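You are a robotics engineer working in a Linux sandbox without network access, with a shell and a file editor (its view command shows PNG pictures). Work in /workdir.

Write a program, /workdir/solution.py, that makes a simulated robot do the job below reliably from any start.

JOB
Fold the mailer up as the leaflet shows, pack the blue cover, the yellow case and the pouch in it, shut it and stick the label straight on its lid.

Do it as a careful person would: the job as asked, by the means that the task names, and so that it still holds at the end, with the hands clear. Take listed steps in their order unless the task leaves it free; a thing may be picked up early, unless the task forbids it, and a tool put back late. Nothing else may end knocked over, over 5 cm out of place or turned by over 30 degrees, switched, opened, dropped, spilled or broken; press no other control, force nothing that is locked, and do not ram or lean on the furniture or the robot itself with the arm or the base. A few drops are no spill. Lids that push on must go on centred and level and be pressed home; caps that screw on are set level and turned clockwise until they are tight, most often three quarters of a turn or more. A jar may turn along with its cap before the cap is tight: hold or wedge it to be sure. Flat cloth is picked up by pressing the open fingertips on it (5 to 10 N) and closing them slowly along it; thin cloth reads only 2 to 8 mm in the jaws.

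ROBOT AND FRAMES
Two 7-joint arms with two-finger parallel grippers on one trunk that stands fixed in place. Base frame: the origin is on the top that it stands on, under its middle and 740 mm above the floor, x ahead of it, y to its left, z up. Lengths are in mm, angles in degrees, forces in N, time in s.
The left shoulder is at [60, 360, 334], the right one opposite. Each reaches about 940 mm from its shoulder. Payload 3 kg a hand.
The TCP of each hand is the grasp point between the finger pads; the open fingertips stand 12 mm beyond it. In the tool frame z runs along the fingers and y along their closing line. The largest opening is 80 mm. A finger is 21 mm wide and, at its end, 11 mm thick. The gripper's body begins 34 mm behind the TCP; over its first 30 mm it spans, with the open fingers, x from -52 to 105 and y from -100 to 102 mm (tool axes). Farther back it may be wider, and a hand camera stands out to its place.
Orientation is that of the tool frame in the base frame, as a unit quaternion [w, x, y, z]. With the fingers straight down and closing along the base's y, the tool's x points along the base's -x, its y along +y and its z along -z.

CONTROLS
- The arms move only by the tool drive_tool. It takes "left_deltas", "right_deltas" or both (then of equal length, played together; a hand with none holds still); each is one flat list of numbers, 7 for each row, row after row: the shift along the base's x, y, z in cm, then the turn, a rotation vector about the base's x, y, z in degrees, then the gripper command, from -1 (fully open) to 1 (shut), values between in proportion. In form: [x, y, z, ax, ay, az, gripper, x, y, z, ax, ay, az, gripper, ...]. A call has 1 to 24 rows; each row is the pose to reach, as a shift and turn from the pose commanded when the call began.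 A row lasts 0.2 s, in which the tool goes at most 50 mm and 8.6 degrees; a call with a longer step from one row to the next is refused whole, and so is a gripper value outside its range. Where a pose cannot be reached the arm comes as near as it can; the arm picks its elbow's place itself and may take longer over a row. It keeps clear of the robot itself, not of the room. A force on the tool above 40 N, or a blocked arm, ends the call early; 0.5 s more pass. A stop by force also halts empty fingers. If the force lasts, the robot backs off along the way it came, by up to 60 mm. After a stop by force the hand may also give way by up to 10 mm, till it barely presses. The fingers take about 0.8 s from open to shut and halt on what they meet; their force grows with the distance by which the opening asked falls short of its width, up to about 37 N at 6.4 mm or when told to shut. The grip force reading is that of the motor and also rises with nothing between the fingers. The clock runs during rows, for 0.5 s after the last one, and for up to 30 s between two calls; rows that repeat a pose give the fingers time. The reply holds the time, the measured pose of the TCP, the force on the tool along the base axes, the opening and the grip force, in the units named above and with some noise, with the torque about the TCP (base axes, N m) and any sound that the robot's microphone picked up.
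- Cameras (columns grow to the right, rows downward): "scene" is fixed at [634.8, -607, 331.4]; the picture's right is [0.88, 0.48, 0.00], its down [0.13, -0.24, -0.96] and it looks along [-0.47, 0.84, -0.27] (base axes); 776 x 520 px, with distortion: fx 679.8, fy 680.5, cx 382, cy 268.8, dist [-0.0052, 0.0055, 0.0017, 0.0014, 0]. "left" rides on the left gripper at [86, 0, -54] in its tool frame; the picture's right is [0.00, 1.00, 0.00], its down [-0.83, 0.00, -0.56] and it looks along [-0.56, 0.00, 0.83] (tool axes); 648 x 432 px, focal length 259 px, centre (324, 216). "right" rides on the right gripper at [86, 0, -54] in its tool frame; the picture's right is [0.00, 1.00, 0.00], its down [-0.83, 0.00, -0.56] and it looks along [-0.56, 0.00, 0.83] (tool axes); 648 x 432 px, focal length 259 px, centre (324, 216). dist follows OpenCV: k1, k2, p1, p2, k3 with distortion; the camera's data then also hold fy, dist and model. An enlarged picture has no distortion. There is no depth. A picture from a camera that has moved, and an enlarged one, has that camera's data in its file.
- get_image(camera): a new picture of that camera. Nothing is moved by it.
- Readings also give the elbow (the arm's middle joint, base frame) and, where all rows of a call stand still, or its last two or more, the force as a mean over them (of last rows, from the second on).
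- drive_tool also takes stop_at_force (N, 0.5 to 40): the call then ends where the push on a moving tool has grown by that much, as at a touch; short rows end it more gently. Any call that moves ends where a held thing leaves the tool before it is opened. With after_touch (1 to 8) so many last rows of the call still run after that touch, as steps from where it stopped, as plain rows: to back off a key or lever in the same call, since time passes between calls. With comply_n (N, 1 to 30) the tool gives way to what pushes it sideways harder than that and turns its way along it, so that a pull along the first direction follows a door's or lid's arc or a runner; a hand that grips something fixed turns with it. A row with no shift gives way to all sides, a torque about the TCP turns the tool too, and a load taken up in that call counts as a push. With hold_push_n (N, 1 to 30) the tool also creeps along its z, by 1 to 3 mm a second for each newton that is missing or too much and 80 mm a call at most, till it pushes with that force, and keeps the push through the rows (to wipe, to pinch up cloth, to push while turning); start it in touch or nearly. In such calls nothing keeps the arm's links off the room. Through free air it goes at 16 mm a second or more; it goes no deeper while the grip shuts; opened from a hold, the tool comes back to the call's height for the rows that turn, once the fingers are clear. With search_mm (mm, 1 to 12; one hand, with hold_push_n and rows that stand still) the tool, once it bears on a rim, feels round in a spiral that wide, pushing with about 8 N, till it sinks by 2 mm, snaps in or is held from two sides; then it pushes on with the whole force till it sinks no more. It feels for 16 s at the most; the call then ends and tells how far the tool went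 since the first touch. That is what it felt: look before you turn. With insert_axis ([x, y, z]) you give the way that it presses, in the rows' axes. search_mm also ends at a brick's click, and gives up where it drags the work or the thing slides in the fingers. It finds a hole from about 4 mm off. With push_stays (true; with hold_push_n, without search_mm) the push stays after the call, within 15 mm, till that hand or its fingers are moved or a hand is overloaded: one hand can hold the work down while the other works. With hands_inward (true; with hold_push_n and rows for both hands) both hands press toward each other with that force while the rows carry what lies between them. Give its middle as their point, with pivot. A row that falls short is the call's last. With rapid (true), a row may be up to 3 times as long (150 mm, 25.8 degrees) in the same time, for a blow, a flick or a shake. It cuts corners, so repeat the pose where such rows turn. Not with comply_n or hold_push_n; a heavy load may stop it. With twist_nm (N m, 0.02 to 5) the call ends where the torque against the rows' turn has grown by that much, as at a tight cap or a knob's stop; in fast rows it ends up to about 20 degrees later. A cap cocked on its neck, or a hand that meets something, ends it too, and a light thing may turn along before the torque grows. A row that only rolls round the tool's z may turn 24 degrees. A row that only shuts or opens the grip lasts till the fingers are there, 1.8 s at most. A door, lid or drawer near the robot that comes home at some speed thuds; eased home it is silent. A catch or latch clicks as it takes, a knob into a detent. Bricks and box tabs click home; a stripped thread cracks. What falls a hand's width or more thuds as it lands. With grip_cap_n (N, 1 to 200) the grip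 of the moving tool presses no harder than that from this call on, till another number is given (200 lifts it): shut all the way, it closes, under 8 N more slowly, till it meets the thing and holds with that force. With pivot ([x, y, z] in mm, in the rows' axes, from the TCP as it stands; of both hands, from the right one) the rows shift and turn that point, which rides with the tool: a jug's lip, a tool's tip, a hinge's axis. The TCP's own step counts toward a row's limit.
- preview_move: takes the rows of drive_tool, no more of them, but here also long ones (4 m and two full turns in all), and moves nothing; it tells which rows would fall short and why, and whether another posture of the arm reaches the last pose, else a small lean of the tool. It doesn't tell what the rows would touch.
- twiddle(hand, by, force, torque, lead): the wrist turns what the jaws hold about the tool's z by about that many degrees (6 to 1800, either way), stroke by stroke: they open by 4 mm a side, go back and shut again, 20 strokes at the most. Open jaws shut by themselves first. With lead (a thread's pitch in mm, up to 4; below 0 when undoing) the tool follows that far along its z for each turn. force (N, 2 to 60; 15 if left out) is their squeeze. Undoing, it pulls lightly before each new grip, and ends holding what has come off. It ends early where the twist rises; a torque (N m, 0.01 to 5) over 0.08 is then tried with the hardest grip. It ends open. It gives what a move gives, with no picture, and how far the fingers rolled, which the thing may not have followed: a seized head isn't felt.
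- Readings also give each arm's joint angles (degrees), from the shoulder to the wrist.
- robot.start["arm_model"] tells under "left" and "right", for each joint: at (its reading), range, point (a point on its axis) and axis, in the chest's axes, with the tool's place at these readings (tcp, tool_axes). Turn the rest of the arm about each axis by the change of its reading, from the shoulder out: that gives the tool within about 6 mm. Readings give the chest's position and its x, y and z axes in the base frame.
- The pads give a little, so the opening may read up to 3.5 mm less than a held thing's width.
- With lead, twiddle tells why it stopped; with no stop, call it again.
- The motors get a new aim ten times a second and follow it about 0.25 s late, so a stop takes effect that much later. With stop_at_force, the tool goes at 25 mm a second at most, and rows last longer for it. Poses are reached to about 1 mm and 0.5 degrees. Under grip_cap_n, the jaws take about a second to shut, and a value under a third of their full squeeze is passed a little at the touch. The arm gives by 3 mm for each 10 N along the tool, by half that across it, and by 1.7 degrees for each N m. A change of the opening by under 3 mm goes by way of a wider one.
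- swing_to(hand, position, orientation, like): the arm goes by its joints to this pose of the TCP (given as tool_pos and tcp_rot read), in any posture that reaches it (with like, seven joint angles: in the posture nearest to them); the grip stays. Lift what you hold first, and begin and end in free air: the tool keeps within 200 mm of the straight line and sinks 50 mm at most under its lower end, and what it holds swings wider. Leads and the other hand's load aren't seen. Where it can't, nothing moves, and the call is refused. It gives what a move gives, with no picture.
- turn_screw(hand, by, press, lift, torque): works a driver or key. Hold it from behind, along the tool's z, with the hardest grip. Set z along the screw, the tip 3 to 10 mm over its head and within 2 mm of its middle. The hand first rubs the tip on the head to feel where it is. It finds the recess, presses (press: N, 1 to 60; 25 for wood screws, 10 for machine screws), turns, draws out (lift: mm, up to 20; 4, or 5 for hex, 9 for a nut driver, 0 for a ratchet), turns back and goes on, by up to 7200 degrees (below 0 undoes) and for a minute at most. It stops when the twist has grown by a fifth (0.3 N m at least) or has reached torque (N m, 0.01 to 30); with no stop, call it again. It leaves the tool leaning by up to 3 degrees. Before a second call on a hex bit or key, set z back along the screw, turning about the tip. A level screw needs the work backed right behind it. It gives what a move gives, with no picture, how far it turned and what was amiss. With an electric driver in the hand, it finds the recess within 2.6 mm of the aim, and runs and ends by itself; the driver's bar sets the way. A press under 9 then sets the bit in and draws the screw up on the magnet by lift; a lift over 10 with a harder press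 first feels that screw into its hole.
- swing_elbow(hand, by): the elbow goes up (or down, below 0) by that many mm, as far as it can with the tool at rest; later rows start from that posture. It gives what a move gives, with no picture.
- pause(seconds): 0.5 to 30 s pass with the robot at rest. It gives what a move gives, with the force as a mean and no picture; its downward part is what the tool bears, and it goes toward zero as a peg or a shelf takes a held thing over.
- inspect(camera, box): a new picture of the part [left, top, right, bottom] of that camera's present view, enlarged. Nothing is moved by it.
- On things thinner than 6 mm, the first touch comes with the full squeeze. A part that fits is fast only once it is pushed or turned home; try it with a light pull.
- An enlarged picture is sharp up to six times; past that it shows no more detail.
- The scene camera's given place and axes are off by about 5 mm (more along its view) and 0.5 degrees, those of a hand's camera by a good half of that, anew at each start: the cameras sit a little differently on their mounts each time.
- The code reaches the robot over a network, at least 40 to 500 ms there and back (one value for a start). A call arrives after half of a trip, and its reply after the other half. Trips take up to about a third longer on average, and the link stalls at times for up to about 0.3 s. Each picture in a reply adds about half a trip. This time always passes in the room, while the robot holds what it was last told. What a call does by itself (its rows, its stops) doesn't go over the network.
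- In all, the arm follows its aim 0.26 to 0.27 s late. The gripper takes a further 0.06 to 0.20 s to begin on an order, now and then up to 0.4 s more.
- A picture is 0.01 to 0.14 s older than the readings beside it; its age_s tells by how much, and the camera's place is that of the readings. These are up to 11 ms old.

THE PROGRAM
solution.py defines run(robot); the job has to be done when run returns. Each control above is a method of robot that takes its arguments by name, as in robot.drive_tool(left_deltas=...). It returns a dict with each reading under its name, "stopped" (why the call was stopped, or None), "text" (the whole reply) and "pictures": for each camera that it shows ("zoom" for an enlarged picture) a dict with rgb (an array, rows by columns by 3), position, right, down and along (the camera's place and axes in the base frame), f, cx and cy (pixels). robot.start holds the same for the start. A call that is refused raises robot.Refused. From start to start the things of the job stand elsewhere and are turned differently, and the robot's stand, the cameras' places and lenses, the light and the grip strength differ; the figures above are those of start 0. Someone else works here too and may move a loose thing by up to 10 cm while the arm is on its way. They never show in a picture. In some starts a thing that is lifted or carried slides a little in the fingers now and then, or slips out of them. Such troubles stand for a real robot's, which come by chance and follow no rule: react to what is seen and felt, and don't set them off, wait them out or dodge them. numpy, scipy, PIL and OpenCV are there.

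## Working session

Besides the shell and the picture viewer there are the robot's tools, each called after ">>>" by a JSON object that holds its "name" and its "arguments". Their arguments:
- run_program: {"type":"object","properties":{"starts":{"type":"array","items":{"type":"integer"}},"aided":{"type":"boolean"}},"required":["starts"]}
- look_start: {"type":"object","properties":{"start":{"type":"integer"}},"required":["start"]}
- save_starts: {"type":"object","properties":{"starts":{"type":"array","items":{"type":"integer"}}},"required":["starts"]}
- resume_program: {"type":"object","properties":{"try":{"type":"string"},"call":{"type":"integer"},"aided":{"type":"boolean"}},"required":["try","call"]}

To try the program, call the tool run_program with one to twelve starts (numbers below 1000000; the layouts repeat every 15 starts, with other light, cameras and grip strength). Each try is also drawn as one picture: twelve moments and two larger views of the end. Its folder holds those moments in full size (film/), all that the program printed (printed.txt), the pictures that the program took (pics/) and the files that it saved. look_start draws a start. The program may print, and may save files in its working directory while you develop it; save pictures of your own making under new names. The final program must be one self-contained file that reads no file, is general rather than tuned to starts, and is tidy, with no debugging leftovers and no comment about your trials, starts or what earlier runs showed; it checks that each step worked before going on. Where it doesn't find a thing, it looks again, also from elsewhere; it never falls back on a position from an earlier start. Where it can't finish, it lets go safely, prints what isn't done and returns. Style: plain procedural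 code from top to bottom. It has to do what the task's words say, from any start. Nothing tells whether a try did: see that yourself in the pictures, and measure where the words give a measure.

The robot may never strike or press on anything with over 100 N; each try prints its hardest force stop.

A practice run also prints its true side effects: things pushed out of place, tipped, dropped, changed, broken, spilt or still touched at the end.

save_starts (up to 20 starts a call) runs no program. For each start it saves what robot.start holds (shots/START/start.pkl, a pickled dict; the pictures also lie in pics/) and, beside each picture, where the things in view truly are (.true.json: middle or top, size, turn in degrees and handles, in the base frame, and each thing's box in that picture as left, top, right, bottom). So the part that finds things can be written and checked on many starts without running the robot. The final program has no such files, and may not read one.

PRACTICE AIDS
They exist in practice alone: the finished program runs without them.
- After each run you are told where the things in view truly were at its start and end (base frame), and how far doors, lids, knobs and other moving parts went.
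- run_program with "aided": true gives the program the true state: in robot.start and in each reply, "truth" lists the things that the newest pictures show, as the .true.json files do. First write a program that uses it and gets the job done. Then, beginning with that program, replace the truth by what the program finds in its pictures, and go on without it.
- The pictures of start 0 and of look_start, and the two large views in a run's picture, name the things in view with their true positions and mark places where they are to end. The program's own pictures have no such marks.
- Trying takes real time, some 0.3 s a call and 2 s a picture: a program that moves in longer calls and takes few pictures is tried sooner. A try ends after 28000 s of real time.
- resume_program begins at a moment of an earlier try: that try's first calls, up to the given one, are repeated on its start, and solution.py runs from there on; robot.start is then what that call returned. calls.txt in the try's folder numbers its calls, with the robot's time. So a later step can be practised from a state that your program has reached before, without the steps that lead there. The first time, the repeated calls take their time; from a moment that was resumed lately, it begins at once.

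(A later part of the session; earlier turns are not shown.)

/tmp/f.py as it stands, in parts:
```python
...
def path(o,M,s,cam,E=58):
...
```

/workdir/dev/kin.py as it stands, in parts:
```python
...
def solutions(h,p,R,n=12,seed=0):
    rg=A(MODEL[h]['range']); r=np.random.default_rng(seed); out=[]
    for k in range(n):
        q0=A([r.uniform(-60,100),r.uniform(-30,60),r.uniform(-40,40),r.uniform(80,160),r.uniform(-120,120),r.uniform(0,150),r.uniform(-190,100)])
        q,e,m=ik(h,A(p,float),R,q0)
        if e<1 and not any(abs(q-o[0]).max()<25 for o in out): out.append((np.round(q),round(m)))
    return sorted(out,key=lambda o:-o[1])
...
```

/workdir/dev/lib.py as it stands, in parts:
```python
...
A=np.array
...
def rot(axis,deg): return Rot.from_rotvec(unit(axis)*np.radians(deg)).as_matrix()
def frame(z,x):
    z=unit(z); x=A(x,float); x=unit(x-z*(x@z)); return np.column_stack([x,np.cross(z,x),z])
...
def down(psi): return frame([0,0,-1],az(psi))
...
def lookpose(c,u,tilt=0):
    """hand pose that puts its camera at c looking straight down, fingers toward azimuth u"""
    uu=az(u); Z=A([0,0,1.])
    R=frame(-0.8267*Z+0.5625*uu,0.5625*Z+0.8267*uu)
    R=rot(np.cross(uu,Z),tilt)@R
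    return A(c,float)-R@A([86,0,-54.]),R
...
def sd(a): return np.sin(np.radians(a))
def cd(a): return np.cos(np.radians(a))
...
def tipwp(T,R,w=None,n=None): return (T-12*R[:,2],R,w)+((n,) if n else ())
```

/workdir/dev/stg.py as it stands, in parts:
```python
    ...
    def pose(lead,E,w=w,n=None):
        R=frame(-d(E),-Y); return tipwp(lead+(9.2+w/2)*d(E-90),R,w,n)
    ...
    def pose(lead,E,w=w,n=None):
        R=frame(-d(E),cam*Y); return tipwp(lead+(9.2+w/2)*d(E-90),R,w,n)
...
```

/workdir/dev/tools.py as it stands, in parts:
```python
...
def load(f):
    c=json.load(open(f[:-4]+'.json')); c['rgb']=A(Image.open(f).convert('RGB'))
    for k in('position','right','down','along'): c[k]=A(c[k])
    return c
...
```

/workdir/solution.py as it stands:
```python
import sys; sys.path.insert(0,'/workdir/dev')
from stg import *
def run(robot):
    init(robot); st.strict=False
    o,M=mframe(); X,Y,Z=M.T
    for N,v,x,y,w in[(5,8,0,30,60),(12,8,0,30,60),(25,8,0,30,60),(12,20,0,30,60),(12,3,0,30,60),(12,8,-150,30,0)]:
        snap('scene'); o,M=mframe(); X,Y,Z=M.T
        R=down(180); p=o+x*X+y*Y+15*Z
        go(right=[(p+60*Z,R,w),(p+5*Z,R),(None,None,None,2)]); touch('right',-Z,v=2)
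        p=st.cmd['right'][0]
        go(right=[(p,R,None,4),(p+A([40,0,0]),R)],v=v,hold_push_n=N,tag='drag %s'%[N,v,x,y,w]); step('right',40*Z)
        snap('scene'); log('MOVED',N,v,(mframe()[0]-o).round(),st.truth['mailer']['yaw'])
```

```bash
cd /workdir; grep "'label'" runs/058_start11/log.txt | cut -c1-400 | tail -3; ls runs/058_start11/pics | tail -8; cat mont.py show.sh
```

```text
{'name': 'label', 'centre': [327.0, 110.0, 74.0], 'size': [70.0, 90.0, 0.0], 'yaw': -3.0, 'tilt': 13, 'foot_top_z': [66.0, 81.0]}
{'name': 'label', 'centre': [328.0, 99.0, 74.0], 'size': [70.0, 90.0, 0.0], 'yaw': -5.0, 'tilt': 14, 'foot_top_z': [66.0, 82.0]}
{'name': 'label', 'centre': [330.0, 91.0, 64.0], 'size': [70.0, 90.0, 0.0], 'yaw': -7.0, 'tilt': 4, 'foot_top_z': [62.0, 67.0]}
322_zoom.json
322_zoom.png
324_zoom.json
324_zoom.png
326_zoom.json
326_zoom.png
328_scene.json
328_scene.png
import sys
from PIL import Image
def mont(files,out,cols=2,scale=1.0):
    ims=[Image.open(f).convert('RGB') for f in files]
    if scale!=1: ims=[i.resize((int(i.width*scale),int(i.height*scale)),Image.LANCZOS) for i in ims]
    w=max(i.width for i in ims);h=max(i.height for i in ims)
    W=Image.new('RGB',(w*cols,h*((len(ims)+cols-1)//cols)))
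    for k,im in enumerate(ims): W.paste(im,((k%cols)*w,(k//cols)*h))
    W.save(out)
if __name__=='__main__':
    mont(sys.argv[4:],sys.argv[1],int(sys.argv[2]),float(sys.argv[3]))
#!/bin/bash
# show.sh [scale] [cols]: log and montage of the newest run
cd /workdir; d=${D:-$(ls -d runs/* | tail -1)}; echo $d; [ -z "$NOLOG" ] && cat $d/log.txt | tail -${N:-200}; tail -5 $d/printed.txt
rm -f /tmp/a.png; ls $d/pics/*.png >/dev/null 2>&1 && python3 mont.py /tmp/a.png ${2:-3} ${1:-0.66} $(ls $d/pics/*.png | grep -v '/000_' | tail -${P:-12}) 2>/dev/null
```

View /workdir/runs/058_start11/film.png

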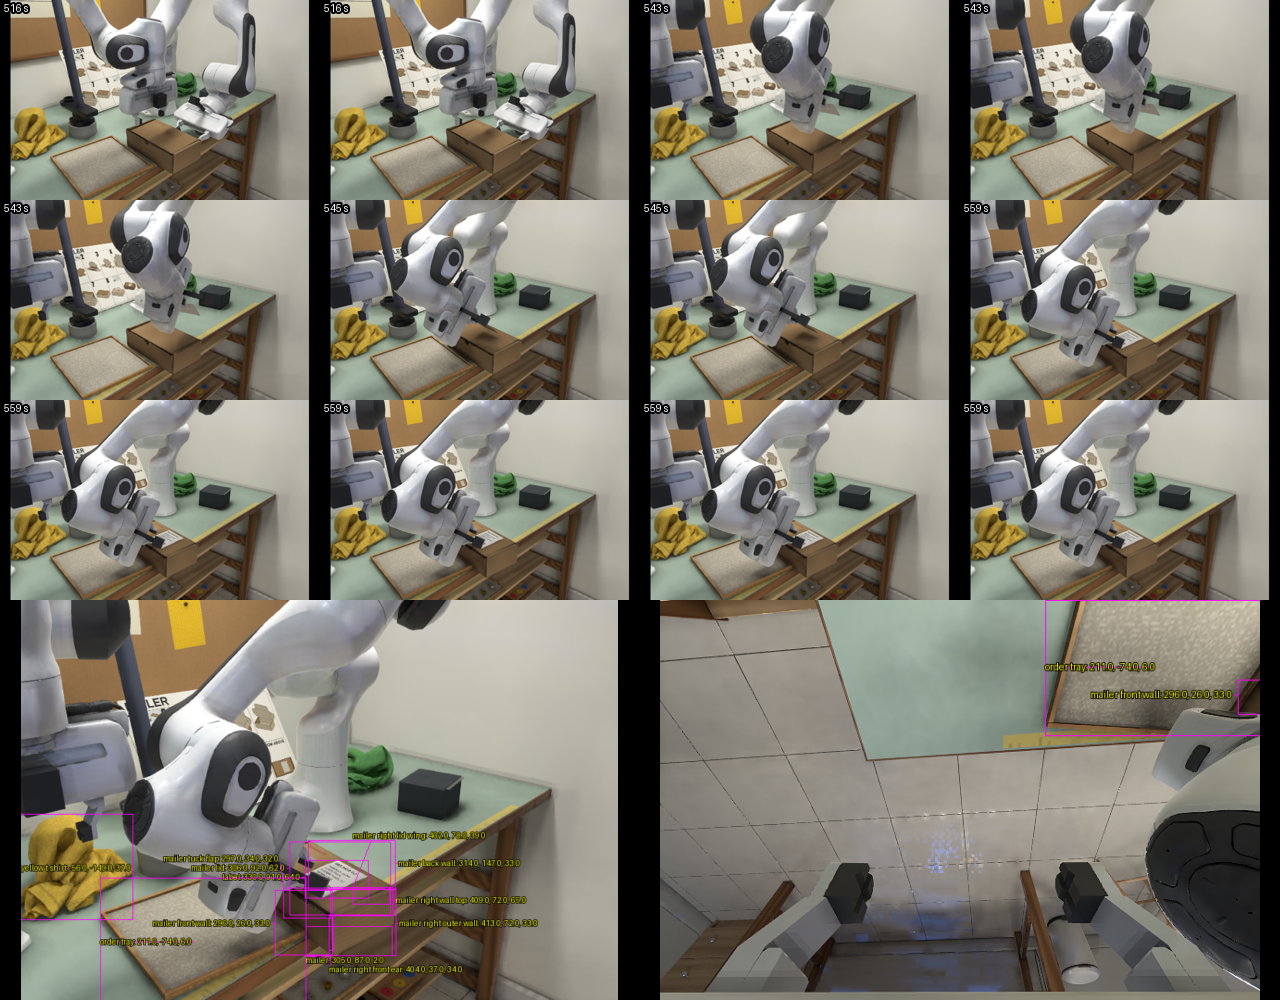

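```bash
cd /workdir
for t in 031 032 033 052 054 057; do echo == $t; grep -B2 '^\[-\?[0-9]*,' runs/${t}_start11/log.txt | grep -v '^ \|^--' | sed -E 's/F\[[^]]*\]//g' | cut -c1-120; done; tail -n +4 runs/032_start11/solution.py; tail -n +4 runs/031_start11/solution.py; python3 - <<'E'
import pickle
for s in range(15):
    d=pickle.load(open('/workdir/shots/%d/start.pkl'%s,'rb')); print(s,[round(v) for v in d['left_tool_pos']],[round(v) for v in d['right_tool_pos']],[round(v) for v in d['left_joint angles']],[round(v) for v in d['right_joint angles']])
E
```

```text
== 031
[6 t116] out | L [365.5, 316.1, 47.7]  w2.5 | R [400.9, 54.7, 57.1]  w40.6  
[30, 32, 7, 132, 109, 58, 15]
[12 t135] out | L [365.5, 316.0, 47.6]  w2.5 | R [291.3, 37.9, 56.3]  w39.7  
[31, 26, 12, 147, 122, 60, 0]
[21 t151] down | L [365.1, 316.1, 47.0]  w2.5 | R [344.1, 98.9, 101.1]  w41.8 right hand out of reach, approached as far
[-4, 39, 47, 139, -44, -5, -112]
== 032
[6 t78] F90 | L [409.0, 394.6, 57.3]  w2.6 | R [417.1, -196.5, 299.0]  w0.0  
[57, 48, -58, 130, 34, 78, -32]
[7 t83] slide | L [423.0, 181.4, 56.4]  w2.6 | R [417.1, -196.5, 298.9]  w0.0  
[90, 44, -51, 128, 10, 62, -43]
[9 t87]  | L [493.1, 169.4, 71.1]  w39.4 | R [417.1, -196.5, 299.0]  w0.0  
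[59, 54, -37, 94, 14, 98, -74]
[13 t96] F90 | L [362.3, 345.9, 49.7]  w2.6 | R [417.1, -196.8, 299.0]  w0.0  
[47, 10, -38, 163, 90, 22, -149]
== 033
[7 t118] out | L [361.7, 345.4, 49.4]  w2.5 | R [454.1, 75.7, 54.4]  w40.4  
[28, 40, 5, 117, 91, 62, 25]
[13 t137] out | L [361.6, 345.6, 49.3]  w2.5 | R [352.6, 38.4, 54.7]  w40.0  
[27, 31, 9, 136, 100, 60, 10]
[21 t158] down | L [362.0, 345.1, 48.8]  w2.5 | R [368.8, 168.3, 40.6]  w45.5  
[24, 46, 36, 110, -43, 39, -113]
== 052
[5 t431] slide | L [334.8, 45.4, 52.6]  w2.5 | R [480.1, -399.4, 249.5]  w40.3  
[13, 22, 31, 140, -8, 38, -134]
== 054
[5 t452]  | L [450.4, 560.0, 249.8]  w79.5 | R [317.1, 263.4, 278.7]  w50.3  
[41, 36, 37, 80, -23, 81, 85]
[14 t478] let go | L [450.3, 560.0, 249.7]  w79.5 | R [300.2, 69.1, 208.8]  w50.1  
[35, -2, 19, 153, 138, 46, -69]
[19 t486] backer | L [343.3, 188.5, 50.3]  w79.5 | R [298.5, 37.4, 289.0]  w50.1  
[-25, 25, 27, 156, 84, 55, 3]
[22 t490] above | L [343.3, 188.5, 50.3]  w79.5 | R [293.9, 169.2, 209.4]  w55.1  
[36, 16, 31, 119, -12, 48, 78]
== 057
[7] snap left 
[-60, 28, 22, 131, -30, 85, -92]
    init(robot); st.scene=scene_of(11)
    E_back(); E_front(); zoom('scene',A([320,220,80]),260)
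    init(robot); st.scene=scene_of(11); st.grip['left']=0
    o,M=mframe(); o=A([316,248.3,0])
    ear('right',o,M,-1,-1,90); ear('right',o,M,-1,1,87); snap('right')
    step('right',A([80,-40,100]))
    wall('right',o,M,-1,[-29,45,48,150,-50,0,-127]); zoom('scene',A([320,180,50]),200); snap('right')
0 [356, 536, 260] [553, 102, 256] [-35, -31, 4, 160, 3, 50, -33] [40, 26, 4, 94, -2, 60, 44]
1 [396, 530, 266] [578, 17, 303] [-28, -25, 1, 155, 0, 50, -27] [32, 18, 5, 100, -2, 63, 37]
2 [513, 433, 313] [694, -360, 241] [-11, -14, 2, 137, 0, 57, -10] [1, 20, -1, 105, 0, 55, 0]
3 [324, 401, 324] [653, 47, 286] [1, -55, -9, 164, -8, 71, -2] [34, 33, 1, 77, -1, 69, 35]
4 [460, 428, 318] [485, 22, 256] [-10, -24, 1, 146, 0, 58, -10] [37, 9, 5, 119, -1, 52, 43]
5 [386, 495, 238] [639, 21, 256] [-26, -27, 4, 161, 2, 46, -24] [29, 30, 6, 88, -3, 62, 35]
6 [398, 477, 345] [587, 109, 263] [-20, -35, 1, 150, 0, 65, -20] [39, 32, 3, 84, -2, 64, 43]
7 [361, 412, 317] [694, -360, 241] [-8, -45, -1, 160, -1, 64, -9] [1, 20, -2, 105, 1, 55, 0]
8 [381, 422, 314] [554, 79, 250] [-11, -40, 0, 158, 0, 62, -11] [38, 24, 4, 98, -2, 58, 43]
9 [412, 530, 251] [477, 89, 273] [-28, -21, 2, 154, 1, 47, -26] [43, 14, 4, 109, -1, 57, 48]
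10 [367, 459, 323] [586, 83, 280] [-20, -41, 2, 158, 1, 64, -19] [36, 27, 5, 88, -2, 65, 41]
11 [450, 481, 301] [618, 78, 280] [-18, -22, 0, 147, 0, 56, -17] [34, 32, 5, 81, -3, 67, 40]
12 [417, 467, 242] [551, 26, 277] [-19, -23, 2, 157, 1, 46, -18] [34, 16, 5, 106, -2, 58, 39]
13 [363, 448, 311] [558, 41, 336] [-19, -42, 3, 160, 2, 62, -18] [35, 16, 4, 97, -1, 67, 40]
14 [327, 447, 320] [603, 64, 250] [5, -54, -21, 163, -18, 71, -1] [34, 29, 5, 90, -3, 61, 40]
```

```bash
cd /workdir; cat > /tmp/k.py <<'E'
import sys; sys.path.insert(0,'dev')
from lib import *; import kin
y=A([0,1.,0])
q=kin.ik('right',A([400,-150,300.]),down(180),[30,0,0,130,0,50,30])[0]; print(q.round())
o=A([322,335,0.]); M=rot(Z,180); X,Y,_=M.T
def aim(p,l=0): return rot(Y,-l)@frame(-Y*cd(p)-Z*sd(p),Z)
def P(x,r,t): return o+x*X+59*Y+1.5*Z+r*(Y*cd(t)+Z*sd(t))
for p in (35,45):
  for c in [(300,-40,220),(240,-70,220),(342,55,220)]:
    print(p,c,[(q.astype(int).tolist(),m) for q,m in kin.solutions('right',A(c,float),frame(y*cd(p)-Z*sd(p),Z),10)[:3]])
w=tipwp(P(-62,256,0)+80*Z,aim(48,18)); print([(q.astype(int).tolist(),m) for q,m in kin.solutions('right',w[0],w[1],10)[:3]])
for c in [(260,130,420)]: print([(q.astype(int).tolist(),m) for q,m in kin.solutions('right',*lookpose(c,180),10)[:3]])
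for c in [(300,480,400),(340,480,400)]: print([(q.astype(int).tolist(),m) for q,m in kin.solutions('left',*lookpose(c,180),10)[:3]])
print(kin.MODEL['left']['range'])
E
python3 /tmp/k.py; grep -h "swing" runs/02[3-9]*/log.txt runs/030*/log.txt | cut -c1-130 | sort -u | head
```

```text
[ 20. -24.  11. 148.   5.  56.  27.]
35 (300, -40, 220) [([118, -54, -102, 156, -118, -3, -147], 18), ([40, -20, 6, 165, 106, 38, 43], 9), ([122, -33, -105, 166, -71, -23, -188], 8)]
35 (240, -70, 220) [([106, -56, -98, 167, -128, 0, -140], 7)]
35 (342, 55, 220) [([38, -3, 13, 147, 110, 33, 43], 27), ([137, -63, -105, 142, -112, 6, -149], 27), ([4, -4, 47, 147, 110, 35, 44], 27)]
45 (300, -40, 220) [([121, -28, -98, 153, -116, -16, -133], 17), ([33, -21, 18, 163, 95, 32, 58], 11), ([111, -57, -94, 163, -87, 12, -175], 11)]
45 (240, -70, 220) [([103, -34, -83, 165, -118, -10, -134], 9), ([99, -48, -87, 174, -90, 4, -170], 0)]
45 (342, 55, 220) [([135, -59, -99, 145, -91, 15, -164], 29), ([35, -3, 20, 146, 95, 25, 59], 28), ([4, -5, 51, 146, 96, 27, 59], 28)]
[([34, 19, 6, 138, 85, 39, 60], 36), ([8, 22, 33, 138, 79, 31, 62], 36), ([132, -82, -114, 138, -76, 27, -191], 17)]
[([73, 12, -21, 104, 31, 88, 44], 70), ([48, 12, 7, 105, 26, 86, 48], 69), ([20, 14, 38, 105, 20, 83, 52], 67)]
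[([15, -23, -30, 141, -16, 94, -5], 33), ([-41, -21, 22, 142, -4, 90, -21], 32)]
[([18, -15, -31, 135, -14, 93, -7], 39), ([-43, -14, 27, 135, -4, 90, -18], 39)]
[[-164.0, 164.0], [-99.0, 99.0], [-164.0, 164.0], [6.0, 174.0], [-164.0, 164.0], [-33.0, 179.0], [-209.0, 119.0]]
[1 t25] swing q=[-35.9, 13.8, 9.5, 148.2, -146.2, -32.7, 32.5] | L [329.0, 370.0, 118.2] F[1.4, 0.0, -0.5] w39.6  
[10 t68] swing q=[-7.2, 62.9, -28.4, 77.3, 35.5, 138.5, -89.4] | L [490.3, 492.5, 121.5] F[-0.6, -0.2, 0.6] w59.6  
```

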